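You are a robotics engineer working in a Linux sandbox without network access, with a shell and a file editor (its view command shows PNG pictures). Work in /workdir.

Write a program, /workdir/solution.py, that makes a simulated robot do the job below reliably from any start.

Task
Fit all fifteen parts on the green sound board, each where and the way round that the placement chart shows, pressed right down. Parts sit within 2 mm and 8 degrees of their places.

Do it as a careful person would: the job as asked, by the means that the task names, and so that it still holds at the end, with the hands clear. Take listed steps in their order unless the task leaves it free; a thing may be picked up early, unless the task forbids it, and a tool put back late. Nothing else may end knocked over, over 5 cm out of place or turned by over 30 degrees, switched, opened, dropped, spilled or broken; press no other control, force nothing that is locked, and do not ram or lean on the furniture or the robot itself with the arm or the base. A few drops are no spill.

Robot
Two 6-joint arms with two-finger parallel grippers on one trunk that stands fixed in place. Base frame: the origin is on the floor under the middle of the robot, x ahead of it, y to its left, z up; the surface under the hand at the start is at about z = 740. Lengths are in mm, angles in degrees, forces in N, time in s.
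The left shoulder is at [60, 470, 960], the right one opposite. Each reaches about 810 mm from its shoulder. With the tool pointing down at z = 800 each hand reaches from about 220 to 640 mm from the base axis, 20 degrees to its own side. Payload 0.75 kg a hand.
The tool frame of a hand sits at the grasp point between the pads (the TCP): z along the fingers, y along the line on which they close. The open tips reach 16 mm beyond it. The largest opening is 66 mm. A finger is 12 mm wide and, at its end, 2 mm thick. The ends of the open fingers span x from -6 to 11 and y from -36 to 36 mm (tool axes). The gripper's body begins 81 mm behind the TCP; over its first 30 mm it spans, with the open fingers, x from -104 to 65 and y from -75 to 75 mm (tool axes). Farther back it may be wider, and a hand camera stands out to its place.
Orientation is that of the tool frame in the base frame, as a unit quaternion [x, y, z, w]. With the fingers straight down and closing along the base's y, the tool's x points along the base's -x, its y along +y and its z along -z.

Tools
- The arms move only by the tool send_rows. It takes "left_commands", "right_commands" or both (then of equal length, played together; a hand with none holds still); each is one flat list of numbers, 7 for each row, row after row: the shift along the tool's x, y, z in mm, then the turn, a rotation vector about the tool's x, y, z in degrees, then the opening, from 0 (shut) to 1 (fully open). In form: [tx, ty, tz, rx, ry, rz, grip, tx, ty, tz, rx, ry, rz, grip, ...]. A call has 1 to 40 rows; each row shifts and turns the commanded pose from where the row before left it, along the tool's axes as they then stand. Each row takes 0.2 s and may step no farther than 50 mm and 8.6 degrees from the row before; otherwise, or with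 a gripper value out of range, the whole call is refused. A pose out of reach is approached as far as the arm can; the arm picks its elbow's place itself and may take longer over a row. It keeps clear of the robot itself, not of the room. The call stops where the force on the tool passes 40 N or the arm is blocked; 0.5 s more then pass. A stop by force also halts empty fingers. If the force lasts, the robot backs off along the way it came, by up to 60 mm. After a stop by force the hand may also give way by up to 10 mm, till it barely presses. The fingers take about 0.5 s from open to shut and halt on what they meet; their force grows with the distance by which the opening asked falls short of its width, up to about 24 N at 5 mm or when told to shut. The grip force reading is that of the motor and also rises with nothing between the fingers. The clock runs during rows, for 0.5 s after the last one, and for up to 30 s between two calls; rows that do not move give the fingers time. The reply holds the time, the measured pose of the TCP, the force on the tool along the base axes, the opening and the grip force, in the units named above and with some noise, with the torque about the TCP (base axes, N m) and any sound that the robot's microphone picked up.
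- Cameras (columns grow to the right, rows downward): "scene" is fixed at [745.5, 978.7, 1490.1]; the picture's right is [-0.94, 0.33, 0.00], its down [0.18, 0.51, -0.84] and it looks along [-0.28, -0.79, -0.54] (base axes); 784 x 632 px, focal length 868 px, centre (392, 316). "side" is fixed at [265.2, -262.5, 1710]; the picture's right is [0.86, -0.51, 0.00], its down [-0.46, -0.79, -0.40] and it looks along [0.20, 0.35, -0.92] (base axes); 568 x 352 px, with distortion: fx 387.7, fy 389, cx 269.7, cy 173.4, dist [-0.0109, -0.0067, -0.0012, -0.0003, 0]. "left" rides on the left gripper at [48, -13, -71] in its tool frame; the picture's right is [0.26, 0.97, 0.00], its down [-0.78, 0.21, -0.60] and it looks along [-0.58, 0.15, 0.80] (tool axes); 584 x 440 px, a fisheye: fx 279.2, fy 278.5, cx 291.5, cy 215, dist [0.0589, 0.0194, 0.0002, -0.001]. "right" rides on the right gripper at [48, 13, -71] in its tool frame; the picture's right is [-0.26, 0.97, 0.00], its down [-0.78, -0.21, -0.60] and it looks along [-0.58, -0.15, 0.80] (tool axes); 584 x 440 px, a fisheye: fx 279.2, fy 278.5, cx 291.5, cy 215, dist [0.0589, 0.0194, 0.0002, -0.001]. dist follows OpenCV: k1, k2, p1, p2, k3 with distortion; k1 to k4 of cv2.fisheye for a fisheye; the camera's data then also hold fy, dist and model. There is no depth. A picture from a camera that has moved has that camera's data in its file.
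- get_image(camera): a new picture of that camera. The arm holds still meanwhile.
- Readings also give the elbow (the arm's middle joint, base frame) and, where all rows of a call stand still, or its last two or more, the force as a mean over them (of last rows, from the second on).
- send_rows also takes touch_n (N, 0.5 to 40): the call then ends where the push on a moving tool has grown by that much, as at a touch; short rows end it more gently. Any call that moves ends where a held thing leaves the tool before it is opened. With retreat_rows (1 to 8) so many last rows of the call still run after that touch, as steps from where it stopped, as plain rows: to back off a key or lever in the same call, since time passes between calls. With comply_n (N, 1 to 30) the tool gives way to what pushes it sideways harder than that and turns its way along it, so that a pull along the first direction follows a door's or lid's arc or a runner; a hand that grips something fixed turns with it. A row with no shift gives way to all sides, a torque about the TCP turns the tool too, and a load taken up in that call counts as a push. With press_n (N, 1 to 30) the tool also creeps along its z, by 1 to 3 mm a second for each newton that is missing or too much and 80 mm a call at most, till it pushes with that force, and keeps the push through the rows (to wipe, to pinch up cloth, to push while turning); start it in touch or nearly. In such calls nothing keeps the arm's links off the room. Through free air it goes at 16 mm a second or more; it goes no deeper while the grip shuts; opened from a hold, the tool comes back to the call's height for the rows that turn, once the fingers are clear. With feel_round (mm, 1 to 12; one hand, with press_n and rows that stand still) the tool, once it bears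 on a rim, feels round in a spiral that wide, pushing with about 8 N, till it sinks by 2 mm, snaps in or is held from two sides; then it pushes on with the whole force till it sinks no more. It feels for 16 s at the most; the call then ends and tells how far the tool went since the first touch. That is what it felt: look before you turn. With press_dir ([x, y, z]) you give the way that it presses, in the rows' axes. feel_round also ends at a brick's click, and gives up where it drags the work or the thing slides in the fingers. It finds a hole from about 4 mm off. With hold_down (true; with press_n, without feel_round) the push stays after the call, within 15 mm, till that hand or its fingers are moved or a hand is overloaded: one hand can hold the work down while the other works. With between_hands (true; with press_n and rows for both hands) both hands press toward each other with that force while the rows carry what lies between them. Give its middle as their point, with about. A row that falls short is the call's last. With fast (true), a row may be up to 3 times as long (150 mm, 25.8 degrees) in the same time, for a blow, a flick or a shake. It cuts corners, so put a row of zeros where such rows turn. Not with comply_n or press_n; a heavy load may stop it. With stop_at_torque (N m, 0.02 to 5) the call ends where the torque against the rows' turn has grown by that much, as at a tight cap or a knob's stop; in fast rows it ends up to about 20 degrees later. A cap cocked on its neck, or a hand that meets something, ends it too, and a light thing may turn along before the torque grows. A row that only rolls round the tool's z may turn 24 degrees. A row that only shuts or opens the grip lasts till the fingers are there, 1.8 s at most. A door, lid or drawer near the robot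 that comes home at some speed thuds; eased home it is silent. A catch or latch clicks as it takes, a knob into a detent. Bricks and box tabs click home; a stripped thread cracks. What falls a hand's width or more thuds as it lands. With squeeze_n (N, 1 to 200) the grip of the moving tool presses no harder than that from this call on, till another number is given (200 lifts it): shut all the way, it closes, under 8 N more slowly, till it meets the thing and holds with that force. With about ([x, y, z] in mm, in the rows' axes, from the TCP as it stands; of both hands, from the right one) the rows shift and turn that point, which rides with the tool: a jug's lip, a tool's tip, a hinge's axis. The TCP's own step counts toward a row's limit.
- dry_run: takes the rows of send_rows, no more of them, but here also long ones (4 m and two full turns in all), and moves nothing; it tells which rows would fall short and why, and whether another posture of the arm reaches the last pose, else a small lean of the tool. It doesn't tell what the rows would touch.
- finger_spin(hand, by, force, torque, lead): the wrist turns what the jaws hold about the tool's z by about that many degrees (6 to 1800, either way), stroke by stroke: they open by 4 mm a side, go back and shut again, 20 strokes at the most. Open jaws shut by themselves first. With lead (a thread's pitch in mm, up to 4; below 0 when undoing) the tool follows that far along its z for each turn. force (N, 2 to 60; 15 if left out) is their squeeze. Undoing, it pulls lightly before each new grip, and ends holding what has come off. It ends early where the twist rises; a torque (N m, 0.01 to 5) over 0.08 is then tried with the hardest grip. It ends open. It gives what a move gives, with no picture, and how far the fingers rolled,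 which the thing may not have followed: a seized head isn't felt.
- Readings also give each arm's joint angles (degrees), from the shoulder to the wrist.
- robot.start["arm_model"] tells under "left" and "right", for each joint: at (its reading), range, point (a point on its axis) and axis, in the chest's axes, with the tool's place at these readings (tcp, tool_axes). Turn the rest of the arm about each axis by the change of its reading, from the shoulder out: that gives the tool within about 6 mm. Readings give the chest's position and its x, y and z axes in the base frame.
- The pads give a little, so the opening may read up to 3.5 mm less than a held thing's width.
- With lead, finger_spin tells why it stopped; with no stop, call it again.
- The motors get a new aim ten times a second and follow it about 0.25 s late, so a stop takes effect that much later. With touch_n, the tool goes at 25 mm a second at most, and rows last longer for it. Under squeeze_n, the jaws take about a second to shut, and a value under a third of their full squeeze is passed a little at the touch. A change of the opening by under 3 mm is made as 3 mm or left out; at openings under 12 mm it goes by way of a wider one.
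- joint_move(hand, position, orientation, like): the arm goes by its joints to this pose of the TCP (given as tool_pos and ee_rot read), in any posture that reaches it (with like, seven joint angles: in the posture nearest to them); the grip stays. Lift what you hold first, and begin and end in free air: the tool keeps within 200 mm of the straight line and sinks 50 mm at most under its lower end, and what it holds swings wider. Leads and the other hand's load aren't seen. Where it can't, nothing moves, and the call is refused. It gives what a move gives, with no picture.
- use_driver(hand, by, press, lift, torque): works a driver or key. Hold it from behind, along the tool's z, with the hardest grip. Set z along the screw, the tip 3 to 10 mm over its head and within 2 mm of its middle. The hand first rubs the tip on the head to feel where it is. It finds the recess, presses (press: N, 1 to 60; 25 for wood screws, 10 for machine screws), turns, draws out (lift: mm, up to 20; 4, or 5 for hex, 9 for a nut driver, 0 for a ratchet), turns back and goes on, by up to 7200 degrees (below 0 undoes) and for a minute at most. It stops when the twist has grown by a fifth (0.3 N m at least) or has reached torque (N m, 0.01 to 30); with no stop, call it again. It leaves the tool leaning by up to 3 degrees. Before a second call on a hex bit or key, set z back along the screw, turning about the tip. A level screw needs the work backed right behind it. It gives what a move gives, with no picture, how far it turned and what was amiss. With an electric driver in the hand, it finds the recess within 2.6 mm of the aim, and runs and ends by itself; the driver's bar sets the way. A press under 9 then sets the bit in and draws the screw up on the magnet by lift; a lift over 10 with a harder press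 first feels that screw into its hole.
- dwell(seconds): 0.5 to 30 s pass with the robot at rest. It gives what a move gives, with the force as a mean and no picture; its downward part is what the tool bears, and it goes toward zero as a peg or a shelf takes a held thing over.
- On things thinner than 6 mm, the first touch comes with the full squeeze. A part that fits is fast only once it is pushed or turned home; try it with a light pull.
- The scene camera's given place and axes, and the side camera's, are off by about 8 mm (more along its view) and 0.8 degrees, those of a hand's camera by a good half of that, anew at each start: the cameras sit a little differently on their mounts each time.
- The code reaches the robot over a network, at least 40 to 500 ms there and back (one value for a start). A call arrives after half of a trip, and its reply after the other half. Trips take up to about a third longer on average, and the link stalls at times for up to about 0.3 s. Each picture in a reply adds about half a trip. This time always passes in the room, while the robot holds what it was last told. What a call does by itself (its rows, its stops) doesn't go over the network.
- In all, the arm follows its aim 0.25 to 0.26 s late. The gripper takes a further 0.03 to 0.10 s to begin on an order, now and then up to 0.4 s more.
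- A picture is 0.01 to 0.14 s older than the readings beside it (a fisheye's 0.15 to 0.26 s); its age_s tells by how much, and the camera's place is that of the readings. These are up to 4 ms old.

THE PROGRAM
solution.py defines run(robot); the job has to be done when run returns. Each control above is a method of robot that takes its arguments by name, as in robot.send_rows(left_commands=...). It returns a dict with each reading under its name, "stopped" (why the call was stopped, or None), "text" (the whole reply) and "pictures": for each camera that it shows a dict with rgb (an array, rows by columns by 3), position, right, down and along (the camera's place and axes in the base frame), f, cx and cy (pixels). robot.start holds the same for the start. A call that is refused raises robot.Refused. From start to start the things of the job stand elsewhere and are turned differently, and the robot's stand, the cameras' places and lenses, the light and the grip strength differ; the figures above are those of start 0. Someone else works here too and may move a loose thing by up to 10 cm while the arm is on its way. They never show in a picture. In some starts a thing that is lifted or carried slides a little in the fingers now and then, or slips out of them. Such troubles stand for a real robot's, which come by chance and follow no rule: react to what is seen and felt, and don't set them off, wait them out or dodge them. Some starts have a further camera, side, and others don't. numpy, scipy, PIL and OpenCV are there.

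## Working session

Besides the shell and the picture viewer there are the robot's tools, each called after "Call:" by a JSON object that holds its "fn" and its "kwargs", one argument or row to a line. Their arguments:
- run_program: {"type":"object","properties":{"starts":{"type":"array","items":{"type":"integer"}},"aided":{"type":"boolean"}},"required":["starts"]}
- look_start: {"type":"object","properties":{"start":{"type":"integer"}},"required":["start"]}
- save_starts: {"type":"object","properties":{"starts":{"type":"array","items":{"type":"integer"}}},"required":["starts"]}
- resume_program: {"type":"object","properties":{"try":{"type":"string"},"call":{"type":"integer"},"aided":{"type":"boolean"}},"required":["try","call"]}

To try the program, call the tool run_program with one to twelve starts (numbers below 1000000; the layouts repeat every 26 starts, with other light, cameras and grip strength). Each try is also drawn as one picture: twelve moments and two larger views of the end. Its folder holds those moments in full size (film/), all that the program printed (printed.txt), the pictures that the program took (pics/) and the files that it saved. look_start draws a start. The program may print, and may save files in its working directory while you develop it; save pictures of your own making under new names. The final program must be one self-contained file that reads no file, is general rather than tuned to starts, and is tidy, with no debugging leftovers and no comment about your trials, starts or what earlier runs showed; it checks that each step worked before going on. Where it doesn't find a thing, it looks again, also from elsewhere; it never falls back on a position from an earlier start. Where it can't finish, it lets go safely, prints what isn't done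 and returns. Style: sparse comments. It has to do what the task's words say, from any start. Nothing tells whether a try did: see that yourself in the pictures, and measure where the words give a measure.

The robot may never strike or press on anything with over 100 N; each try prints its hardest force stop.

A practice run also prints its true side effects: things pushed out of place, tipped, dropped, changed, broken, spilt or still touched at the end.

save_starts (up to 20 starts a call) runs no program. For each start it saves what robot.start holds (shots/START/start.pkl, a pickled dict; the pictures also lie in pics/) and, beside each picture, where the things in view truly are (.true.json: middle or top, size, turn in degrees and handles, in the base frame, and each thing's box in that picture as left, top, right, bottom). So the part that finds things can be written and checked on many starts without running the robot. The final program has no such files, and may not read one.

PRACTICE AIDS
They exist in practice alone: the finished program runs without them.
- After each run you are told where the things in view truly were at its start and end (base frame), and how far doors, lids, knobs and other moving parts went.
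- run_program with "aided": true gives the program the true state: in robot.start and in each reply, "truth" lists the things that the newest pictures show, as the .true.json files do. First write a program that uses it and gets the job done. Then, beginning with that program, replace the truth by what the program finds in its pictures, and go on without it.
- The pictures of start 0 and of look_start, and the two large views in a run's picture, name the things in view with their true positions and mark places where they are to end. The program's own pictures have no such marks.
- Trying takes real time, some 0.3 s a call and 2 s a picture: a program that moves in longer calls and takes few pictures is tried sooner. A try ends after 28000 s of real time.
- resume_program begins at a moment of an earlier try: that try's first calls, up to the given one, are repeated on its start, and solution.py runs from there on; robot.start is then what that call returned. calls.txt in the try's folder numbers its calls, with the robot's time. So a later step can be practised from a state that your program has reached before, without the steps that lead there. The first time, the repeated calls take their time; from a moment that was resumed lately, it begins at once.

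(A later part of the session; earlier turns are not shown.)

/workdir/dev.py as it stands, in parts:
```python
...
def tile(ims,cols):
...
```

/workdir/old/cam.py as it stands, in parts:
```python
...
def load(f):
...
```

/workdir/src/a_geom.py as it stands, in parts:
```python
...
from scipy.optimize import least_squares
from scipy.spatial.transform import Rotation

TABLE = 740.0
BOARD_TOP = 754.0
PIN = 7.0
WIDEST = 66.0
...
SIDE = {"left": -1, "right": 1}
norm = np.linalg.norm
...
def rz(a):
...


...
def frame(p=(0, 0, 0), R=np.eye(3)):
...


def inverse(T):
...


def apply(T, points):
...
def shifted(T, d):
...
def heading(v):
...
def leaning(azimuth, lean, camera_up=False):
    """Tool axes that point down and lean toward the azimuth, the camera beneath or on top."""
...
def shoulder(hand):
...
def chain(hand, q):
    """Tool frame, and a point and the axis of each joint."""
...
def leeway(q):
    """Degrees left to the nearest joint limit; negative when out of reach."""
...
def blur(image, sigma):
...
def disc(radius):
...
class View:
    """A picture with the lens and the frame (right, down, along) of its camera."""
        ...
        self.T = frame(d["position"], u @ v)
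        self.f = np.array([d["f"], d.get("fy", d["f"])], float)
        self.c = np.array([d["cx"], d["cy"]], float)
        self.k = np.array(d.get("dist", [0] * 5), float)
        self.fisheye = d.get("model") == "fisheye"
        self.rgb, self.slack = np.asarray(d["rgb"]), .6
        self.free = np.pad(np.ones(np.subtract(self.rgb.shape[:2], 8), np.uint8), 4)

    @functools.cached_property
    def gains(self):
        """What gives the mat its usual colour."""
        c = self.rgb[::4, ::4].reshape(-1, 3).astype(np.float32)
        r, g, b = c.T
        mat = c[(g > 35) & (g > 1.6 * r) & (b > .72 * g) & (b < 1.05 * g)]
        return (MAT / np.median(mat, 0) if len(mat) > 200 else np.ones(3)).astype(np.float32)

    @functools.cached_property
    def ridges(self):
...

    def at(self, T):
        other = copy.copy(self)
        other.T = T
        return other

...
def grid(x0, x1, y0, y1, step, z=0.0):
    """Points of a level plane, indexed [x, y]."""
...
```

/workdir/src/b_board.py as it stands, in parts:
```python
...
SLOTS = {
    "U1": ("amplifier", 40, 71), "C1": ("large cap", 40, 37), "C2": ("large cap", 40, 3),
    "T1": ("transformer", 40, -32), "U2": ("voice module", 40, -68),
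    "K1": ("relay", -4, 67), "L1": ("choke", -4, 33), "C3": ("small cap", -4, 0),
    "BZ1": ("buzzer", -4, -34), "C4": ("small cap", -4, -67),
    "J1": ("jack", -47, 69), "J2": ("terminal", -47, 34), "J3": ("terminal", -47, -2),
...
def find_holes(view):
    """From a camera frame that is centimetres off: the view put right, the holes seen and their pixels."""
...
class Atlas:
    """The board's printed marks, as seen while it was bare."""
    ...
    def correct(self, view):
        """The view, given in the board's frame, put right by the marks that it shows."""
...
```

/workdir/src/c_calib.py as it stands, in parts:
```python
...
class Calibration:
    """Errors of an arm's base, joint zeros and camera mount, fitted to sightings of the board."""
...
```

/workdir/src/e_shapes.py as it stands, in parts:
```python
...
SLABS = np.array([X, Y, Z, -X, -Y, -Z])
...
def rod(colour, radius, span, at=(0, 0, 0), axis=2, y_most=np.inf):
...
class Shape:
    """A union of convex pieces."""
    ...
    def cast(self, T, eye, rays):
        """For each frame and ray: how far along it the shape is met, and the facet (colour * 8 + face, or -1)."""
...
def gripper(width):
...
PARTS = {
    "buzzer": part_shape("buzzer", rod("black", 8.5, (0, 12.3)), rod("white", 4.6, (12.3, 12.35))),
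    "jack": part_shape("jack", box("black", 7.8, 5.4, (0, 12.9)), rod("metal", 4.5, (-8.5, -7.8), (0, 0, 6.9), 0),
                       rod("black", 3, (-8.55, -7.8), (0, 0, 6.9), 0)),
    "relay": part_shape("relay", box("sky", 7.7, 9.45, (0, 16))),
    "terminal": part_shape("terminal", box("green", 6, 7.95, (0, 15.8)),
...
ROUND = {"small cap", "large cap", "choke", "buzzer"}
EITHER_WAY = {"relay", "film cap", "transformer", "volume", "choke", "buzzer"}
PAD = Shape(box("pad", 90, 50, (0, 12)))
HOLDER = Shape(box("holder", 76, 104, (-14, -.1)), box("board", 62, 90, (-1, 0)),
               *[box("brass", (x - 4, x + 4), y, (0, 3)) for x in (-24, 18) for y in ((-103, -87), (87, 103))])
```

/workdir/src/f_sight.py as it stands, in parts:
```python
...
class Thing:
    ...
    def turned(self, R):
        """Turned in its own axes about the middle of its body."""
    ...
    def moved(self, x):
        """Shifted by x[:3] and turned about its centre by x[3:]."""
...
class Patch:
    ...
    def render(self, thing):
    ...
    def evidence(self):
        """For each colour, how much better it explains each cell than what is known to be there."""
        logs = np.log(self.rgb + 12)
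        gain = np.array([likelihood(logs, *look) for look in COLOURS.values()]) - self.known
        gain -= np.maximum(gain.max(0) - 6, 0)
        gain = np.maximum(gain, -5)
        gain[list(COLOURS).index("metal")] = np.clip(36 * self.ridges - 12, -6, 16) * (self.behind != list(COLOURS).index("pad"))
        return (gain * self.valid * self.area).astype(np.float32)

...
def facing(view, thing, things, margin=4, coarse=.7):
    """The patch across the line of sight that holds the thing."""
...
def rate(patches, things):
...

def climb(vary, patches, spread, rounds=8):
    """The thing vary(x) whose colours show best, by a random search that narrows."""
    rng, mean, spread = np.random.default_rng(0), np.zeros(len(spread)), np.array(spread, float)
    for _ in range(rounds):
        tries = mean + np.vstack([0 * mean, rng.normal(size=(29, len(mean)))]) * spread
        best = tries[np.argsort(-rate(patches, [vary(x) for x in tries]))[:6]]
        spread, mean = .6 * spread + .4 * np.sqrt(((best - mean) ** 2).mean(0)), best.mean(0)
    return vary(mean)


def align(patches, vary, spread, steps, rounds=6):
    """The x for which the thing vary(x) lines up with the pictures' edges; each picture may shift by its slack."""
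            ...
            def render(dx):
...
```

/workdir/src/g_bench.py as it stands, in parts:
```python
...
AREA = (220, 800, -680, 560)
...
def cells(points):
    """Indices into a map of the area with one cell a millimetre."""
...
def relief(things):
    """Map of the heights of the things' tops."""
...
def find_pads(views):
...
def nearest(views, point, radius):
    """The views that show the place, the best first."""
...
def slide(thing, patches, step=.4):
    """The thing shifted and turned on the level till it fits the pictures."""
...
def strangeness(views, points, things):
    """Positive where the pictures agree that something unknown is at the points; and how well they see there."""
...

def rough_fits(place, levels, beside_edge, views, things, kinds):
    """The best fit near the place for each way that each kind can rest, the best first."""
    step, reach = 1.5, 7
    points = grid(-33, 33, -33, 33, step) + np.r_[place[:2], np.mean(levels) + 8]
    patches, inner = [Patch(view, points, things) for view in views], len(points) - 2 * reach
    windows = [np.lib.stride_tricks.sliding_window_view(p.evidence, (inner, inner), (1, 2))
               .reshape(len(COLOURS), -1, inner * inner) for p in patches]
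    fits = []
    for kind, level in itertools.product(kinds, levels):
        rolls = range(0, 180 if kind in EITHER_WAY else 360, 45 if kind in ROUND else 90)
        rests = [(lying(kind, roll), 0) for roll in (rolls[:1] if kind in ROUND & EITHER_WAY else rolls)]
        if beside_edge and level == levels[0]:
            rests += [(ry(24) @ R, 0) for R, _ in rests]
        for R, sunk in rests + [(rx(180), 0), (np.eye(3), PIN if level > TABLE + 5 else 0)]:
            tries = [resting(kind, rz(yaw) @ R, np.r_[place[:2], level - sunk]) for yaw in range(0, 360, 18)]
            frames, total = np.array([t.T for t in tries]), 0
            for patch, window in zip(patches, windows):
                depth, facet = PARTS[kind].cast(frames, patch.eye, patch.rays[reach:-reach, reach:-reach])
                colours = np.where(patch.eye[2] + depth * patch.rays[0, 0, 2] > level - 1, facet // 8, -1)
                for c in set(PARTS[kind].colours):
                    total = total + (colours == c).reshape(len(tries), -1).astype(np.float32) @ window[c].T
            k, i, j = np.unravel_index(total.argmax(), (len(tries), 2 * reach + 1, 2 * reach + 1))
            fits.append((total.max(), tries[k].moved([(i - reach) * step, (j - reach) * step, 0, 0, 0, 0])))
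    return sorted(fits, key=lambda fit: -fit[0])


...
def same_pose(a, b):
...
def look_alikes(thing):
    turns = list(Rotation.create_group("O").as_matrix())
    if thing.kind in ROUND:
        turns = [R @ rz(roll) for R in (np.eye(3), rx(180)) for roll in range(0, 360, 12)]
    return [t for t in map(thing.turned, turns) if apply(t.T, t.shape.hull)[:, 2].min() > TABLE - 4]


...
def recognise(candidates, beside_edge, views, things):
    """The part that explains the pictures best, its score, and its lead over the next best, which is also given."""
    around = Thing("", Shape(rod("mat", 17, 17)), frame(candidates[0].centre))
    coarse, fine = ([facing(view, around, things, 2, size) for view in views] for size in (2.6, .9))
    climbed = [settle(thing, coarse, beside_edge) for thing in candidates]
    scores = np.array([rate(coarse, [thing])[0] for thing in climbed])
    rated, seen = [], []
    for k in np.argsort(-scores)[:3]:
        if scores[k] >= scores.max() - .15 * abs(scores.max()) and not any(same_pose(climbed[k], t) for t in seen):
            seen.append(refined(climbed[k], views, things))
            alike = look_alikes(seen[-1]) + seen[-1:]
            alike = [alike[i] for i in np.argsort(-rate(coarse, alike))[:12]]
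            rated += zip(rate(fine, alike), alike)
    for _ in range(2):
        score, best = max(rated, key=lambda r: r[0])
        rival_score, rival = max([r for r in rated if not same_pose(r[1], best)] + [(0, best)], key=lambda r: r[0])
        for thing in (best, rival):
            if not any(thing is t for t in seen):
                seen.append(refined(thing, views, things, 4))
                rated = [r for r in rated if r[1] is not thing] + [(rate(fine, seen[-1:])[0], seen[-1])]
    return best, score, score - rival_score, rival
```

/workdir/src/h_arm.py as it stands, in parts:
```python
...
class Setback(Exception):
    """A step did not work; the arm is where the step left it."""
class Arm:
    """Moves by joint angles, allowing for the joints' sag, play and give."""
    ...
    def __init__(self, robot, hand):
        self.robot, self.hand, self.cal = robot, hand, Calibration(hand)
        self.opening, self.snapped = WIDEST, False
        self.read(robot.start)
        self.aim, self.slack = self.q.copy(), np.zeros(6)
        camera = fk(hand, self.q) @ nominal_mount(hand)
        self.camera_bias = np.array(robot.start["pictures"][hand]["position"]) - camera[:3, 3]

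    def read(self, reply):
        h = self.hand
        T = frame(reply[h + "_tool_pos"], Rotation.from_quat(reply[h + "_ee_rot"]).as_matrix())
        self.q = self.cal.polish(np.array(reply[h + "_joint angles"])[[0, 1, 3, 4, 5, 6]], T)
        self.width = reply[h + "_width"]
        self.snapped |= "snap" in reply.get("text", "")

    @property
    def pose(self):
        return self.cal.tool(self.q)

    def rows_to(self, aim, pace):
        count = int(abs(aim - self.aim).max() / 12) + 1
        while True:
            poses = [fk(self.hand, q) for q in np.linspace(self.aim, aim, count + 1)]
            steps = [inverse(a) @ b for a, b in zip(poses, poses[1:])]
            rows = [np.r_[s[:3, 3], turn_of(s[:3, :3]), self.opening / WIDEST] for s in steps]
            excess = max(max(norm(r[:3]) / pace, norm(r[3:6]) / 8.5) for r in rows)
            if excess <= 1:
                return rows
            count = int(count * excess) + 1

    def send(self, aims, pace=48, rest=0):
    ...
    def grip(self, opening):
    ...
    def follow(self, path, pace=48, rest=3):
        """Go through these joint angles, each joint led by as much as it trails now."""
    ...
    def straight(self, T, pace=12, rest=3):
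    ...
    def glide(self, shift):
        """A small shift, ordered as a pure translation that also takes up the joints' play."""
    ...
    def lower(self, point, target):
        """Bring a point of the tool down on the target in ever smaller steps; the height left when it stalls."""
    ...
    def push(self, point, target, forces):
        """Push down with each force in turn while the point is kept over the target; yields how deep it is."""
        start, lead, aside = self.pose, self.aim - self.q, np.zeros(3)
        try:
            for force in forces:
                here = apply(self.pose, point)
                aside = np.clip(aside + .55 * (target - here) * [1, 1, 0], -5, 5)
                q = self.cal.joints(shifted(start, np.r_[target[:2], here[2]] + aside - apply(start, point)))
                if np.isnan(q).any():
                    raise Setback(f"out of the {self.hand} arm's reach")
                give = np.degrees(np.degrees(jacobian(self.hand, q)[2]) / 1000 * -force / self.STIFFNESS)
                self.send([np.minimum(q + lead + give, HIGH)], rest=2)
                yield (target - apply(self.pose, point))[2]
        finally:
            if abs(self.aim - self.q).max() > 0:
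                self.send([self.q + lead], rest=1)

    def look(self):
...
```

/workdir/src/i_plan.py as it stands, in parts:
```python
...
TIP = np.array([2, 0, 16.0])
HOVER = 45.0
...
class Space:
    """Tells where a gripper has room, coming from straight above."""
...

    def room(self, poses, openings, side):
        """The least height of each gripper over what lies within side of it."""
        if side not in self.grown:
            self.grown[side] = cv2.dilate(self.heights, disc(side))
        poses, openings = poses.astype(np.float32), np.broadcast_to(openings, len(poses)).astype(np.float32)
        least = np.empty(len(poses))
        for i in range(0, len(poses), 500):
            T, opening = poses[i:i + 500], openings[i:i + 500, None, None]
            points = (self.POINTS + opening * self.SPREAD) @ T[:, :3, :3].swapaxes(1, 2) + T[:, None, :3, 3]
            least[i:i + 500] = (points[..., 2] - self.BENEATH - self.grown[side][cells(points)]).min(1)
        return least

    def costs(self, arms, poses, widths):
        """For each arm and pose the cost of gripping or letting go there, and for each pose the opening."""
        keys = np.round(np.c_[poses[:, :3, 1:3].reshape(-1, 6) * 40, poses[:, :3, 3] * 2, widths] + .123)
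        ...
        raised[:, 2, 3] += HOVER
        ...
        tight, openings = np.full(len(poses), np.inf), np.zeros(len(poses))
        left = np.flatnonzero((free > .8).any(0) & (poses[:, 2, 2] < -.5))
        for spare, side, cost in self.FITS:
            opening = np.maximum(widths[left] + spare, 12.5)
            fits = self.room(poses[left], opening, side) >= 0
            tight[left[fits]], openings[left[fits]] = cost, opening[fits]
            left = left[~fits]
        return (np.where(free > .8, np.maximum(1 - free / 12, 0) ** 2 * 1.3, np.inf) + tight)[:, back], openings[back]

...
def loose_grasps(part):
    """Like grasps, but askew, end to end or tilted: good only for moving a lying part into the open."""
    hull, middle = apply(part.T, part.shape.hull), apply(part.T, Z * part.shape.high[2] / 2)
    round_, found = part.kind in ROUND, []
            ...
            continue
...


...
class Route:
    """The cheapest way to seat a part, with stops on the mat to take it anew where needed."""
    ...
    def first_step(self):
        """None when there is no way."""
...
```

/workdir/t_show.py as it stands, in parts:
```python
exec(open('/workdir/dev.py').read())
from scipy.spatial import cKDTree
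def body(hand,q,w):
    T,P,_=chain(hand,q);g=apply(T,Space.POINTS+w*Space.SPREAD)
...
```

View /tmp/m.png

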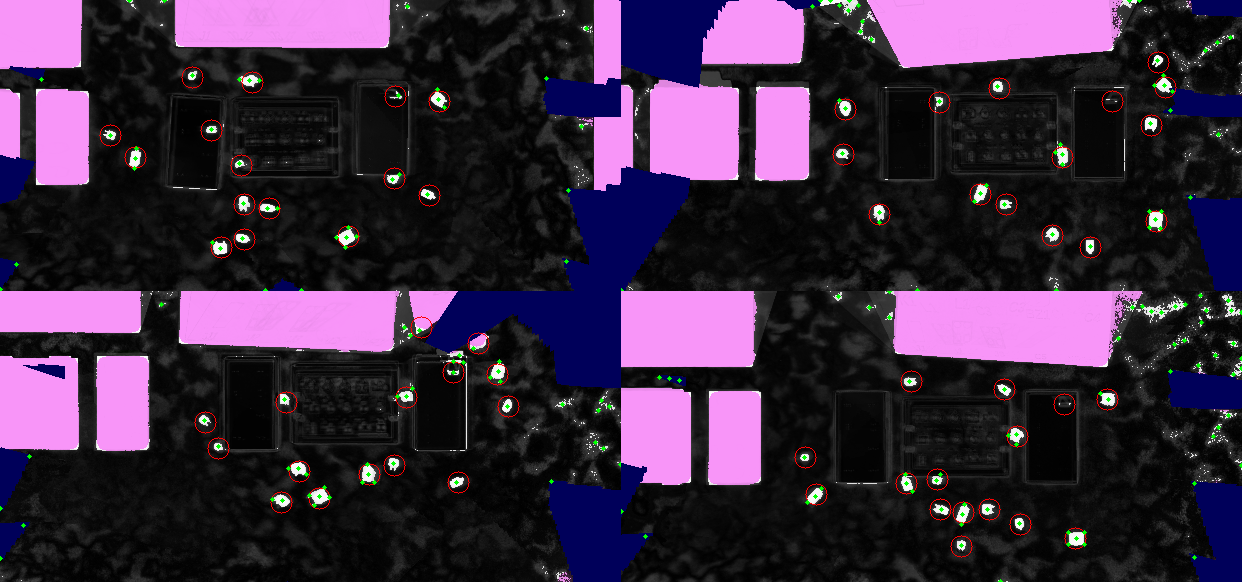

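```bash
cd /workdir && python - <<'E'
import re
p='src/h_arm.py';s=open(p).read()
s=s.replace('''        finally:
            if abs(self.aim - self.q).max() > 0:
                self.send([self.q + lead], rest=1)
''','''        finally:
            self.send([self.q + lead], rest=1)
''')
s=s.replace('''    def rows_to(self''','''    @property
    def parked(self):
        return abs(self.q - self.REST).max() < 8

    def rows_to(self''')
s=s.replace("        self.opening, self.snapped = WIDEST, False\n","        self.opening, self.snapped, self.held = WIDEST, False, None\n")
open(p,'w').write(s)
p='src/g_bench.py';s=open(p).read()
s=s.replace('''@functools.cache
def lying(''','''def odd_places(views, things):
    """Guessed heights of the big unknown things, and the small unknown spots with their strength, strongest first."""
    points = grid(*AREA, 2)
    points[..., 2] = relief(things)[::2, ::2] + 6
    odd, weights = strangeness(views, points, things)
    mask = ((odd > 0) | (weights < .2)).astype(np.uint8)
    big = cv2.morphologyEx(cv2.morphologyEx(mask, cv2.MORPH_CLOSE, disc(2)), cv2.MORPH_OPEN, disc(9))
    _, labels, stats, _ = cv2.connectedComponentsWithStats(big)
    big[stats[labels, cv2.CC_STAT_AREA] < 700] = 0
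    clutter = TABLE + big * np.minimum(20 + 4.4 * cv2.distanceTransform(big, cv2.DIST_L2, 5), 220)
    mass = blur((mask & (1 - cv2.dilate(big, disc(2)))).astype(np.float32), 3) * np.minimum(weights, 1)
    spots = []
    while mass.max() > .12 and len(spots) < 40:
        spots.append((mass.max(), points[np.unravel_index(mass.argmax(), mass.shape)]))
        mass[norm((points - spots[-1][1])[..., :2], axis=-1) < 20] = 0
    return clutter.repeat(2, 0).repeat(2, 1)[:-1, :-1], spots


@functools.cache
def lying(''')
s=s.replace('''def rough_fits(place, levels, beside_edge, views, things, kinds):
    """The best fit near the place for each way that each kind can rest, the best first."""
    step, reach = 1.5, 7
''','''def footing(place, heights):
    """The levels on which a part may rest at the place, and whether it may lean on an edge."""
    near, around = (heights[cells(grid(-r, r, -r, r, 4) + place)] for r in (4, 20))
    levels = [level for level in (TABLE, TABLE + PAD.high[2], BOARD_TOP) if (abs(near - level) < 1).any()]
    return levels or [BOARD_TOP], np.ptp(around) > 5


def rough_fits(place, levels, beside_edge, views, things, kinds):
    """The best fit near the place for each way that each kind can rest, the best first."""
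    step, reach = 1.5, 7
''')
s=s.replace('''    return [t for t in map(thing.turned, turns) if apply(t.T, t.shape.hull)[:, 2].min() > TABLE - 4]
''','''    return [thing.turned(R) for R in turns]
''')
s=s.replace("            alike = look_alikes(seen[-1]) + seen[-1:]\n","            alike = [t for t in look_alikes(seen[-1]) if t.hull[:, 2].min() > TABLE - 4] + seen[-1:]\n")
s+='''

def levelled(part, levels):
    """The part put square on its support, where it nearly is so."""
    roll = heading(-part.T[2, :3])
    roll = round(roll) if part.kind in ROUND else 90 * round(roll / 90)
    up = max((lying(part.kind, roll % 360)[2], Z, -Z), key=lambda up: up @ part.T[2, :3])
    tilt = np.degrees(np.cross(part.T[:3, :3] @ up, Z))
    square = part.moved(np.r_[0, 0, 0, tilt])
    drop = min((square.hull[:, 2].min() - level + sunk for level in levels for sunk in (0, PIN * (up[2] > .99))), key=abs)
    return square.moved([0, 0, -drop, 0, 0, 0]) if norm(tilt) < 7 and abs(drop) < 2.5 else part


def telling(a, b, sights):
    """For each line of sight, how differently the two things look along it."""
    counts = []
    for sight in sights:
        eye, across = a.centre - 150 * sight, np.linalg.svd(sight[None])[2][1:]
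        rays = 150 * sight + grid(-18, 18, -18, 18, 1.2)[..., :2] @ across
        one, other = (t.shape.cast(t.T, eye, rays)[1] // 8 for t in (a, b))
        counts.append((one != other).sum())
    return np.array(counts) / (max(counts) + 1)


# ---------------------------------------------------------------- a part in the hand, in the tool's frame

def squeezed(held):
    """The part once the fingers have squared and centred it."""
    closing = held.T[1, :3]
    normal = np.round(closing / abs(closing).max() * .5001)
    if held.kind in ROUND and not normal[2]:
        normal = np.r_[closing[:2], 0] / norm(closing[:2])
    held = held.moved(np.r_[0, 0, 0, np.degrees(np.cross(held.T[:3, :3] @ normal, Y))])
    across = held.hull[:, 1]
    return held.moved([0, -(across.max() + across.min()) / 2, 0, 0, 0, 0])


def slipped(held, x):
    return held.turned(rz(x[3] * (held.kind in ROUND))).moved([x[0], x[4], x[1], x[5], x[2], x[6]])


def fit_held(held, shots, doubtful=False):
    """The part as these views, each with the things round it, show it in the fingers; and the worst match."""
    coarse = [facing(view, held, things, 10, 1.6) for view, things in shots]
    found = climb(lambda x: slipped(held, np.r_[x, 0, 0, 0]), coarse, [2, 2, 8, 6 * doubtful + .1], 6)
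    held = found if rate(coarse, [found]) > 1.08 * rate(coarse, [held]) else held
    for again in (doubtful, False):
        patches = [facing(view, held, things, 5) for view, things in shots]
        spread = [2, 2, 5, 10 if doubtful else .5, .3, .7, .7]
        held = slipped(held, align(patches, lambda x: slipped(held, x), spread, [.4, .4, 2, 4, .4, 2, 2], 8))
        if not again:
            break
        alike = [t for t in look_alikes(held) if abs(np.ptp(t.hull[:, 1]) - np.ptp(held.hull[:, 1])) < 2.5]
        held = alike[(rate(patches, alike) + [150 * same_pose(t, held) for t in alike]).argmax()]
    return held, min(match(patch, held) for patch in patches)
'''
open(p,'w').write(s)
p='src/f_sight.py';s=open(p).read()
s=s.replace('''    def at(self, T):
        return Thing(''','''    @property
    def hull(self):
        return apply(self.T, self.shape.hull)

    def at(self, T):
        return Thing(''')
s=s.replace('''def climb(''','''def match(patch, thing):
    """The evidence for each pixel of the thing: about 4 where it is there, below 0 where it is not."""
    return rate([patch], [thing])[0] / (((patch.render(thing) >= 0) & patch.valid).sum() * patch.area + 20)


def climb(''')
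s=s.replace('''        gain[list(COLOURS).index("metal")] = np.clip(36 * self.ridges - 12, -6, 16) * (self.behind != list(COLOURS).index("pad"))
''','''        metal, pad = map(list(COLOURS).index, ("metal", "pad"))
        gain[metal] = np.clip(36 * self.ridges - 12, -6, 16) * (self.behind != pad)
''')
open(p,'w').write(s)
p='src/i_plan.py';s=open(p).read()
s=s.replace("    hull, middle = apply(part.T, part.shape.hull), apply(","    hull, middle = part.hull, apply(")
s=s.replace('''    def room(self, poses, openings, side):
        """The least height of each gripper over what lies within side of it."""
        if side not in self.grown:
            self.grown[side] = cv2.dilate(self.heights, disc(side))
''','''    def over(self, points, side):
        if side not in self.grown:
            self.grown[side] = cv2.dilate(self.heights, disc(side))
        return points[..., 2] - self.grown[side][cells(points)]

    def room(self, poses, openings, side):
        """The least height of each gripper over what lies within side of it."""
''')
s=s.replace("(points[..., 2] - self.BENEATH - self.grown[side][cells(points)]).min(1)","(self.over(points, side) - self.BENEATH).min(1)")
open(p,'w').write(s)
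p='src/a_geom.py';s=open(p).read()
s=s.replace("from scipy.spatial.transform","from scipy.spatial import cKDTree\nfrom scipy.spatial.transform")
open(p,'w').write(s)
E
cat > src/j_look.py <<'E'


# ---------------------------------------------------------------- looking and moving among the things

STANCES = np.array([leaning(a, lean, up) for a in range(0, 360, 15) for lean in range(0, 71, 10) for up in (0, 1)])


def body_points(arm, q):
    """Points on the gripper, the forearm and what is held."""
    T, joints, _ = chain(arm.hand, q + arm.cal.zeros)
    points = (Space.POINTS + arm.opening * Space.SPREAD)[::3]
    points = np.vstack([points, arm.held.hull[::4]]) if arm.held else points
    forearm = np.linspace(joints[2], joints[3], 8)[:, None] + 30 * SLABS
    return apply(arm.cal.base, np.vstack([apply(T, points), *forearm]))


def steepness(sights):
    return -np.arccos(-sights[:, 2]) * 1.5


def novelty(sights, views, target):
    """How much each line of sight adds to those of the views."""
    earlier = np.array([(target - v.T[:3, 3]) / norm(target - v.T[:3, 3]) for v in views])
    apart = np.arccos(np.clip(sights @ earlier.T, -1, 1)).min(1)
    return 2 * np.minimum(apart, .95) - 4 * np.maximum(sights[:, 2] + .6, 0)


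class Bench:
    """The arms, and what is known of the things on the table."""

    def __init__(self, robot):
        self.arms = [Arm(robot, hand) for hand in SIDE]
        self.fixtures, self.loose, self.unknown, self.seated = [], [], [], {}
        self.clutter, self.surveys = relief([]) + 60, 0
        self.board = self.atlas = None
        self.fixed_views = [View(d) for name, d in robot.start["pictures"].items() if name not in SIDE]

    def things(self, without=None):
        return [t for t in self.fixtures + self.loose + list(self.seated.values()) if t is not without]

    def space(self, without=None, besides=()):
        return Space(np.maximum(self.clutter, relief(self.things(without) + self.unknown + list(besides))))

    def other(self, arm):
        return self.arms[arm is self.arms[0]]

    def missing(self):
        wanted = collections.Counter(kind for name, (kind, _, _) in SLOTS.items() if name not in self.seated)
        return wanted - collections.Counter(part.kind for part in self.loose)

    def travel(self, arm, q, alone=True):
        """Go to these joint angles, with the shoulder raised on the way as far as the things and the other arm ask."""
        other = self.other(arm)
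        if alone and not other.parked:
            self.travel(other, other.REST, False)
        if leeway(q) < -2:
            raise Setback(f"out of the {arm.hand} arm's reach")
        space, others, ways = self.space(), cKDTree(body_points(other, other.q)), []
        for lift in (0, 4, 8, 14, 22, 32, 45):
            path = [arm.q - lift * np.eye(6)[1], q - lift * np.eye(6)[1], q][2 * (lift == 0):]
            samples = np.vstack([np.linspace(a, b, int(abs(b - a).max() / 4) + 2) for a, b in zip([arm.q] + path, path)])
            points = np.array([body_points(arm, k) for k in samples])
            room = np.minimum(space.over(points, 8), others.query(points, distance_upper_bound=99)[0] - 15).min(1)
            gone, left = (norm(points - points[i], axis=-1).max(1) for i in (0, -1))
            lack = (np.minimum(np.minimum(room[0] + .2 * gone, room[-1] + .2 * left) - 4, 40) - room).max()
            ways.append((lack, path, room.min() > min(room[0], room[-1], 10) - 6))
            if lack <= 0:
                break
        _, path, safe = min(ways, key=lambda way: way[0])
        if not safe:
            raise Setback(f"no clear way for the {arm.hand} arm")
        arm.follow(path, 36 if arm.held else 48, 4)

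    def vantages(self, arm, target, distances):
        """Joint angles from which the hand's camera sees the target, with the lines of sight and the distances."""
        mount = arm.cal.mount
        sights = np.tile(STANCES @ mount[:3, :3] @ [0, -.25, .968], (len(distances), 1))
        distances = np.repeat(distances, len(STANCES))
        poses = np.tile([frame(target - R @ mount[:3, 3], R) for R in STANCES], (len(distances) // len(STANCES), 1, 1))
        poses[:, :3, 3] -= sights * distances[:, None]
        q = arm.cal.joints(poses)
        good = (leeway(q) > 5) & (q[:, 4] > 15) & (sights[:, 2] < -.4)
        good[good] = self.space().room(poses[good], WIDEST, 14) > 16
        return q[good], sights[good], distances[good]

    def look_from(self, arm, q):
        arm.opening = WIDEST
        self.travel(arm, q)
        return arm.look()

    def look_at(self, target, distance, merit):
        """A picture of the target from about that distance, along a line of sight of high merit."""
        options = []
        for arm in self.arms:
            q, sights, far = self.vantages(arm, target, distance * np.array([1, 1.2, 1.5, 2]))
            if len(q):
                ways, back = np.unique(sights.round(1), axis=0, return_inverse=True)
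                value = merit(ways / norm(ways, axis=1, keepdims=True))[back.ravel()] - 1.5 * np.log(far)
                value -= abs(q - arm.q).max(1) / 350 + .4 * arm.parked
                options.append((value.max(), arm, q[value.argmax()]))
        if not options:
            raise Setback("a place could not be looked at")
        return self.look_from(*max(options, key=lambda option: option[0])[1:])

    def calibrate(self, arm, board, first):
        """Fit the arm's errors to sightings of the board from varied postures; the board's frame and the sightings."""
        q, sights, far = self.vantages(arm, board[:3, 3], (150, 180, 215, 255, 300, 340))
        chosen, views = [], []
        for group in (abs(q[:, 5]) < 90, abs(q[:, 5]) >= 90):
            near = q[group][np.argsort((far / np.sqrt(-sights[:, 2]))[group])[:max(group.sum() // 2, 20)]]
            picks = list(near[:1])
            while 0 < len(picks) < 4:
                picks.append(near[np.min([norm((near - p) * [2, 1, 1, 1, 2, 1], axis=1) for p in picks], 0).argmax()])
            chosen += sorted(picks, key=lambda p: p[5])
        for q in chosen:
            view = self.look_from(arm, q)
            found = find_holes(view.at(inverse(board) @ view.T))
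            if found:
                if first and not views:
                    board = frame(np.r_[(view.T @ inverse(found[0].T))[:2, 3], BOARD_TOP], board[:3, :3])
                views.append(found[0])
                arm.cal.sightings.append((arm.q, found[0].T))
                arm.cal.fit(board)
        return board, views

    def find_board(self):
        for arm in self.arms:
            self.travel(arm, arm.REST, False)
        views = self.fixed_views
        for _ in range(3):
            board = max(map(spot_board, views), key=lambda guess: guess[0])[1]
            if board is not None:
                self.clutter = relief([]) + 60 + 200 * (grid(*AREA, 1)[..., 0] > board[0, 3] + 125).astype(np.float32)
                seen = []
                for arm in sorted(self.arms, key=lambda arm: norm(shoulder(arm.hand) - board[:3, 3])):
                    arm.cal = Calibration(arm.hand)
                    board, sightings = self.calibrate(arm, board, not seen)
                    seen += sightings
                if min(len(arm.cal.sightings) for arm in self.arms) >= 4:
                    self.board, self.atlas = board, Atlas(seen)
                    self.fixtures = [Thing("holder", HOLDER, board)]
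                    return
            views = [self.look_at(np.array([500, y, TABLE]), 350, steepness) for y in (-250, 0, 250)]
        raise Setback("the sound board was not found")

    def inspect(self, place, kinds):
        """Look at the place from close by and several sides; the part that lies there, or None."""
        levels, beside_edge = footing(place, relief(self.fixtures))
        target, things = np.r_[place[:2], np.mean(levels) + 8], self.things()
        views = [self.look_at(target, 125, steepness)]
        for _ in range(2):
            views.append(self.look_at(target, 125, lambda sights: novelty(sights, views, target)))
        fits = rough_fits(place, levels, beside_edge, views, things, kinds)
        if fits[0][0] <= 0:
            return None
        candidates = [thing for score, thing in fits[:5] if score > .7 * fits[0][0]]
        while True:
            part, _, lead, rival = recognise(candidates, beside_edge, views, things)
            if lead > 600 or len(views) == 5 or part.kind == rival.kind and part.kind in ROUND & EITHER_WAY:
                break
            candidates = [part, rival]
            views.append(self.look_at(part.centre, 125, lambda sights: 2 * telling(part, rival, sights)
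                                      + .5 * novelty(sights, views, target)))
        patches = [facing(view, part, things, 5) for view in views]
        part = slide(levelled(part, levels), patches)
        matches = [match(patch, part) for patch in patches]
        if np.mean(matches) > 1 and matches[-1] > 0:
            self.loose.append(part)
            return part
        return None

    def survey(self):
        """Look over the table, keep the parts that still lie where they did, and search for the others."""
        rng = np.random.default_rng(self.surveys)
        way = np.r_[rng.normal(size=2) * .4 * (self.surveys > 0), -1]
        targets = [(-170, -320), (110, -320), (110, -110), (-170, -110), (-170, 110), (110, 110), (110, 320), (-170, 320)]
        views = [self.look_at(np.r_[self.board[:2, 3] + target + rng.normal(size=2) * 25 * (self.surveys > 0), TABLE],
                              280, lambda sights: 3 * sights @ way / norm(way)) for target in targets]
        self.surveys += 1
        self.fixtures[1:] = find_pads(views)
        self.loose = [part for part in self.loose if sum(match(facing(view, part, self.things(part)), part)
                                                         for view in nearest(views, part.centre, 15)[:2]) > 1]
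        self.clutter, spots = odd_places(views, self.things())
        self.unknown = [Thing("unknown", LUMP, frame(place)) for mass, place in spots if mass > .45]
        doubts = 0
        for mass, place in spots:
            if not self.missing() or doubts == 6:
                break
            if any(norm((place - t.centre)[:2]) < 16 for t in self.loose + list(self.seated.values())):
                continue
            near = nearest(views, place, 20)[:3]
            if not near or mass < .5 and rough_fits(place, *footing(place, relief(self.fixtures)), near, self.things(),
                                                    self.missing())[0][0] < 50:
                continue
            try:
                doubts += not self.inspect(place, {SLOTS[name][0] for name in SLOTS if name not in self.seated})
            except Setback as setback:
                print(setback)
        self.unknown = [t for t in self.unknown if all(norm((t.centre - p.centre)[:2]) > 22 for p in self.loose)]
E
cat >> src/e_shapes.py <<'E'
LUMP = Shape(rod("black", 13, (-6, 14)))
E
cat > src/k_job.py <<'E'


# ---------------------------------------------------------------- the job

# Tall parts and the far row first, so that the hands reach over low ones.
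ORDER = ["C1", "T1", "U1", "C2", "U2", "L1", "K1", "C3", "BZ1", "C4", "J2", "J1", "J3", "C5", "VR1"]


class Job(Bench):
    def __init__(self, robot):
        super().__init__(robot)
        self.order, self.moves = list(ORDER), collections.Counter()

    def seat_of(self, name):
        kind, x, y = SLOTS[name]
        return Thing(kind, PARTS[kind], self.board @ frame([x, y, 0]))

    def plan(self, name, part, besides=()):
        return Route(self.arms, self.space(part, besides), part, self.seat_of(name).T).first_step()

    def regret(self, name):
        """How much harder the part is to fit once its neighbours are there."""
        neighbours = [self.seat_of(other) for other in SLOTS if other != name]
        losses = [0]
        for part in self.loose:
            now = part.kind == SLOTS[name][0] and self.plan(name, part)
            if now:
                later = self.plan(name, part, neighbours)
                losses.append(min(later.cost - now.cost, 6) if later else 6)
        return max(losses)

    def choose(self):
        for name in self.order:
            if name not in self.seated and self.moves[name] < 9:
                steps = [(self.plan(name, part), part) for part in self.loose if part.kind == SLOTS[name][0]]
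                steps = [(step, part) for step, part in steps if step]
                if steps:
                    return name, *min(steps, key=lambda s: s[0].cost)
        return None

    def shot(self, arm, view, slack):
        """The view and the things round it in the frame of the arm's tool."""
        back = inverse(arm.pose)
        view = view.at(back @ view.T)
        view.slack = slack
        return view, [Thing("hand", gripper(arm.width + 1), np.eye(4))] + [t.at(back @ t.T) for t in self.things()]

    def check_hold(self, arm, shots, doubtful=False):
        held, fit = fit_held(arm.held, shots, doubtful)
        if fit < 0 or arm.width < 3:
            raise Setback(f"the {held.kind} is not in the fingers as meant")
        return held

    def pick(self, part, step):
        """Take the part and lift it; gives the pose of the tool at the grip."""
        arm = step.arm
        view = self.look_from(arm, arm.cal.joints(shifted(part.T @ step.grasp, HOVER * Z)))
        view.slack = .1
        patch = facing(view, part, self.things(part), 7)
        found = slide(part, [patch])
        if match(patch, found) < .7:
            raise Setback(f"the {part.kind} is no longer where it was")
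        part.T, arm.opening = found.T, step.opening
        goal = part.T @ step.grasp
        arm.straight(shifted(goal, 12 * Z))
        if arm.lower(TIP, apply(goal, TIP)) > 2.5:
            raise Setback(f"the fingers did not get down round the {part.kind}")
        arm.grip(0)
        origin = arm.pose
        held = squeezed(part.at(inverse(origin) @ part.T))
        if not -5 < arm.width - np.ptp(held.hull[:, 1]) < 6 or arm.width < 3:
            arm.grip(step.opening)
            raise Setback(f"the fingers missed the {part.kind}")
        self.loose.remove(part)
        arm.held = held
        arm.straight(shifted(origin, HOVER * Z))
        return origin

    def let_go(self, arm, opening):
        arm.held = None
        arm.grip(opening)
        arm.straight(shifted(arm.pose, HOVER * Z))

    def set_down(self, arm, goal, opening):
        """Rest the held part at this pose and find out how it has come to lie."""
        self.travel(arm, arm.cal.joints(shifted(goal @ inverse(arm.held.T), HOVER * Z)))
        held = arm.held = self.check_hold(arm, [self.shot(arm, arm.look(), .05)])
        tool = goal @ inverse(held.T)
        tool[2, 3] += max(-self.space().room(tool[None], opening, 1)[0] - .8, 0)
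        arm.straight(shifted(tool, 12 * Z))
        if arm.lower(held.centre, apply(tool, held.centre)) > 5:
            raise Setback(f"something is in the way of the {held.kind}")
        place = apply(arm.pose, held.centre)
        self.let_go(arm, opening)
        self.unknown.append(Thing("unknown", LUMP, frame(place)))
        try:
            if not self.inspect(place, [held.kind]):
                raise Setback(f"the {held.kind} did not stay where it was put")
        finally:
            self.unknown.pop()

    def show(self, arm):
        """Measure how the part sits in the fingers, with the other hand's camera and its own."""
        other, s = self.other(arm), SIDE[arm.hand]
        q = arm.cal.joints(frame([350, -40 * s, 900], leaning(90 * s, 70, True)))
        rolls = np.array([-100, 0, 100]) + np.clip(arm.q[5], -60, 60)
        rolls = rolls[np.argsort(abs(rolls - arm.q[5]))[:2]]
        self.travel(arm, np.r_[q[:5], rolls[1]])
        other.opening = WIDEST
        self.travel(other, other.cal.joints(frame([337, 31 * s, 914], leaning(-80 * s, 60, True))), False)
        shots = [self.shot(arm, other.look(), .6)]
        arm.follow([np.r_[q[:5], rolls[0]]], rest=4)
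        shots += [self.shot(arm, other.look(), .6), self.shot(arm, arm.look(), .05)]
        self.travel(other, other.REST, False)
        arm.held = self.check_hold(arm, shots, True)
        return self.check_hold(arm, shots[-1:])

    def approach(self, arm, seat):
        """Bring the pins close over their holes; the way round that is used, the opening to let go, and a picture."""
        seats = np.array([seat.T] + [seat.T @ frame(R=rz(180))] * (seat.kind in EITHER_WAY))
        tools = seats @ inverse(arm.held.T)
        costs, openings = self.space().costs([arm], tools, np.full(len(tools), np.ptp(arm.held.hull[:, 1])), 1.2)
        k = costs[0].argmin()
        if np.isinf(costs[0, k]):
            raise Setback(f"the {seat.kind} cannot be fitted as it is held")
        self.travel(arm, arm.cal.joints(shifted(tools[k], HOVER * Z)))
        arm.straight(shifted(tools[k], (PIN + 9) * Z), rest=4)
        return seat.at(seats[k]), openings[k], arm.look()

    def insert(self, arm, name):
        """Push the held part into its holes till it snaps in."""
        for _ in range(3):
            before = self.show(arm)
            seat, opening, view = self.approach(arm, self.seat_of(name))
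            now = self.check_hold(arm, [self.shot(arm, view, .05)])
            if norm(now.hull - before.hull, axis=1).max() < 1.5:
                break
            arm.held = now
            arm.straight(shifted(arm.pose, 30 * Z))
        truly = self.board @ self.atlas.correct(view.at(inverse(self.board) @ view.T)).T
        holes = apply(view.T @ inverse(truly), seat.T[:3, 3])
        pins, arm.snapped, depth = apply(arm.held.T, -PIN * Z), False, 0
        for offset in (0 * X, 1.3 * X, -1.3 * X, 1.3 * Y, -1.3 * Y):
            arm.lower(pins, holes + offset + .5 * Z)
            forces = (1.5, 3, 4.5, 6, 8, 10, 12, 14, 16, 18)
            pushes = arm.push(pins, holes + offset, forces)
            for force, depth in zip(forces, pushes):
                if arm.snapped or force >= 6 and depth < 1.3:
                    break
            pushes.close()
            if arm.snapped or depth > 2:
                break
            arm.glide(4 * Z)
        else:
            raise Setback(f"the pins of {name} did not find their holes")
        self.seated[name] = seat
        self.let_go(arm, opening)
        if not arm.snapped:
            self.press(name)

    def press(self, name):
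        """Press on the top of a part with the shut fingers."""
        seat = self.seated[name]
        top = apply(seat.T, Z * seat.shape.high[2])
        poses = np.array([frame(top + 2 * Z - R @ TIP, R) for R in STANCES])
        costs = self.space(seat).costs(self.arms, poses, np.zeros(len(poses)))[0] + 2 * poses[:, 2, 2]
        a, k = np.unravel_index(costs.argmin(), costs.shape)
        if np.isinf(costs[a, k]):
            raise Setback(f"{name} cannot be pressed down")
        arm = self.arms[a]
        arm.opening, arm.snapped = 0, False
        self.travel(arm, arm.cal.joints(shifted(poses[k], HOVER * Z)))
        arm.straight(shifted(poses[k], 14 * Z))
        arm.lower(TIP, top + 2 * Z)
        pushes = arm.push(TIP, top, (3, 7, 11, 15, 19, 23, 27))
        any(arm.snapped for _ in pushes)
        pushes.close()
        arm.straight(shifted(poses[k], HOVER * Z))

    def standing(self, name, views):
        """How high the part stands over its place; None when it is not there."""
        seat = self.seated[name]
        views = nearest(views, seat.centre, 12)[:3]
        patches = [facing(view, seat, self.things(seat), 8) for view in views]
        part = climb(lambda x: seat.moved([0, 0, x[0], 0, 0, 0]), patches, [3], 3)
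        rise = align(patches, lambda x: part.moved([0, 0, x[0], 0, 0, 0]), [2], [.4])[0]
        part = part.moved([0, 0, rise, 0, 0, 0])
        return part.T[2, 3] - BOARD_TOP if max(match(patch, part) for patch in patches) > .5 else None

    def check_board(self):
        """Press down the parts that stand proud and forget those that are gone; whether all was well."""
        views, middle, well = [], self.board[:3, 3], True
        for _ in range(4):
            views.append(self.look_at(middle, 170, lambda sights: novelty(sights, views, middle) if views
                                      else -5 * abs(sights[:, 2] + .7)))
        for name in list(self.seated):
            height = self.standing(name, views)
            if height is None:
                del self.seated[name]
            elif height > 1.3:
                self.press(name)
            well &= height is not None and height <= 1.3
        return well

    def carry_out(self, name, step, part):
        arm = step.arm
        self.moves[name] += 1
        origin = self.pick(part, step)
        try:
            if step.last:
                self.insert(arm, name)
            else:
                self.set_down(arm, step.goal, step.release)
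        except Setback as setback:
            if not arm.held or arm.width < 3:
                raise
            print(f"{setback}: putting it back")
            self.rise(arm)
            self.travel(arm, arm.cal.joints(shifted(origin, HOVER * Z)))
            arm.straight(shifted(origin, 12 * Z))
            arm.lower(TIP, apply(origin, TIP))
            self.let_go(arm, step.opening)
            if not self.inspect(part.centre, [part.kind]):
                raise

    def rise(self, arm):
        lack = 35 - self.space().over(body_points(arm, arm.q), 3).min()
        if lack > 0:
            arm.straight(shifted(arm.pose, min(lack, HOVER) * Z))

    def recover(self):
        """Empty the hands and take them off the things."""
        for arm in self.arms:
            try:
                if arm.held and arm.width >= 3:
                    height = self.space().over(body_points(arm, arm.q), 1).min()
                    arm.straight(shifted(arm.pose, -max(height - 2, 0) * Z))
                    arm.grip(arm.width + 8)
                arm.held = None
                self.rise(arm)
            except Setback as setback:
                print(setback)
                arm.held = None

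    def work(self):
        self.find_board()
        self.survey()
        self.order.sort(key=lambda name: -int(self.regret(name) / .8))
        stale, idle, checks = False, 0, 0
        for _ in range(150):
            try:
                if stale:
                    self.survey()
                choice, stale = self.choose(), False
                if choice:
                    self.carry_out(*choice)
                    idle = 0
                elif len(self.seated) < len(SLOTS) and idle < 2:
                    stale, idle = True, idle + 1
                elif checks == 3 or self.check_board():
                    return
                else:
                    checks += 1
            except Setback as setback:
                print(setback)
                self.recover()
                stale = True


def run(robot):
    job = Job(robot)
    try:
        job.work()
    except (Setback, robot.Refused) as trouble:
        print(trouble)
    job.recover()
    for arm in job.arms:
        try:
            arm.opening = WIDEST
            job.travel(arm, arm.REST, False)
        except Setback as setback:
            print(setback)
    left = [f"{name} ({kind})" for name, (kind, _, _) in SLOTS.items() if name not in job.seated]
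    print("Not fitted: " + ", ".join(left) if left else "All fifteen parts are fitted.")
E
python - <<'E'
p='/workdir/src/i_plan.py';s=open(p).read()
s=s.replace('''    def costs(self, arms, poses, widths):
        """For each arm and pose the cost of gripping or letting go there, and for each pose the opening."""''','''    def costs(self, arms, poses, widths, grace=0):
        """For each arm and pose the cost of gripping or letting go there, and for each pose the opening."""''')
s=s.replace("fits = self.room(poses[left], opening, side) >= 0","fits = self.room(poses[left], opening, side) >= -grace")
s=s.replace("left = np.flatnonzero((free > .8).any(0) & (poses[:, 2, 2] < -.5))","reached = free > .8 - grace\n        left = np.flatnonzero(reached.any(0) & (poses[:, 2, 2] < -.5 + grace / 8))")
s=s.replace("np.where(free > .8, np.maximum","np.where(reached, np.maximum")
open(p,'w').write(s)
E
cat build.py; python - <<'E'
import pickle
d=pickle.load(open('/workdir/shots/0/start.pkl','rb'));print({k:(v if k not in('pictures','text','arm_model') else '..') for k,v in d.items()});print({k:(v if k!='rgb' else v.shape) for k,v in d['pictures']['left'].items()})
for s in range(0,26,5):
    d=pickle.load(open(f'/workdir/shots/{s}/start.pkl','rb'));print(d['left_joint angles'],d['right_joint angles'])
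E
```

```text
import sys,glob
# build.py [extra files]: solution.py = src modules + extras
open('/workdir/solution.py','w').write(''.join(open(f).read() for f in sorted(glob.glob('/workdir/src/[a-y]_*.py'))+sys.argv[1:]))
{'stopped': None, 'text': '..', 'time_s': 0.0, 'left_tool_pos': [384.2, 282.4, 1070.6], 'left_ee_rot': [0.002, 1.0, 0.002, -0.007], 'left_contact_force': [-0.1, -0.2, -0.3], 'left_moment': [-0.01, 0.01, -0.01], 'left_width': 66.1, 'left_finger_force': 0.0, 'left_joint angles': [30.0, 3.5, 0.0, 83.7, 0.1, 93.6, 29.8], 'left_elbow': [127.0, 431.0, 1255.9], 'right_tool_pos': [288.4, -15.2, 1075.2], 'right_ee_rot': [-0.003, 1.0, -0.004, -0.002], 'right_contact_force': [0.7, 0.6, 0.4], 'right_moment': [0.02, -0.02, -0.02], 'right_width': 66.1, 'right_finger_force': 0.2, 'right_joint angles': [63.3, 39.1, 0.0, 27.5, 0.0, 113.9, 63.0], 'right_elbow': [166.1, -260.1, 1155.1], 'chest position': [0.1, 0.1, 960.1], 'chest axes': [[1.0, 0.0, 0.0], [0.0, 1.0, 0.0], [0.0, 0.0, 1.0]], 'pictures': '..', 'arm_model': '..'}
{'position': array([ 338.3,  269.9, 1142.4]), 'right': array([-0.2536,  0.9673,  0.0083]), 'down': array([0.7838, 0.2005, 0.5879]), 'along': array([ 0.5669,  0.1555, -0.8089]), 'f': 279.2, 'cx': 291.5, 'cy': 215.0, 'fy': 278.5, 'dist': array([ 0.0589,  0.0194,  0.0002, -0.001 ]), 'model': 'fisheye', 'age_s': 0.205, 'rgb': (440, 584, 3)}
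[30.0, 3.5, 0.0, 83.7, 0.1, 93.6, 29.8] [63.3, 39.1, 0.0, 27.5, 0.0, 113.9, 63.0]
[50.5, 8.8, 0.0, 79.1, 0.0, 93.1, 50.3] [60.6, 16.6, 0.0, 66.3, 0.1, 98.1, 60.2]
[41.8, 12.2, 0.0, 81.6, 0.0, 87.1, 41.7] [53.4, 23.6, 0.0, 73.2, 0.0, 84.2, 53.2]
[50.4, 7.8, 0.0, 82.5, 0.1, 90.6, 50.2] [52.6, 19.4, 0.0, 67.2, 0.0, 94.3, 52.3]
[52.7, 19.9, 0.0, 70.5, 0.1, 90.6, 52.4] [37.1, 12.1, 0.0, 83.3, 0.0, 85.5, 36.8]
[31.7, 2.9, 0.0, 82.7, -0.1, 95.3, 31.6] [52.9, 21.2, 0.0, 77.6, 0.0, 82.1, 52.6]
```

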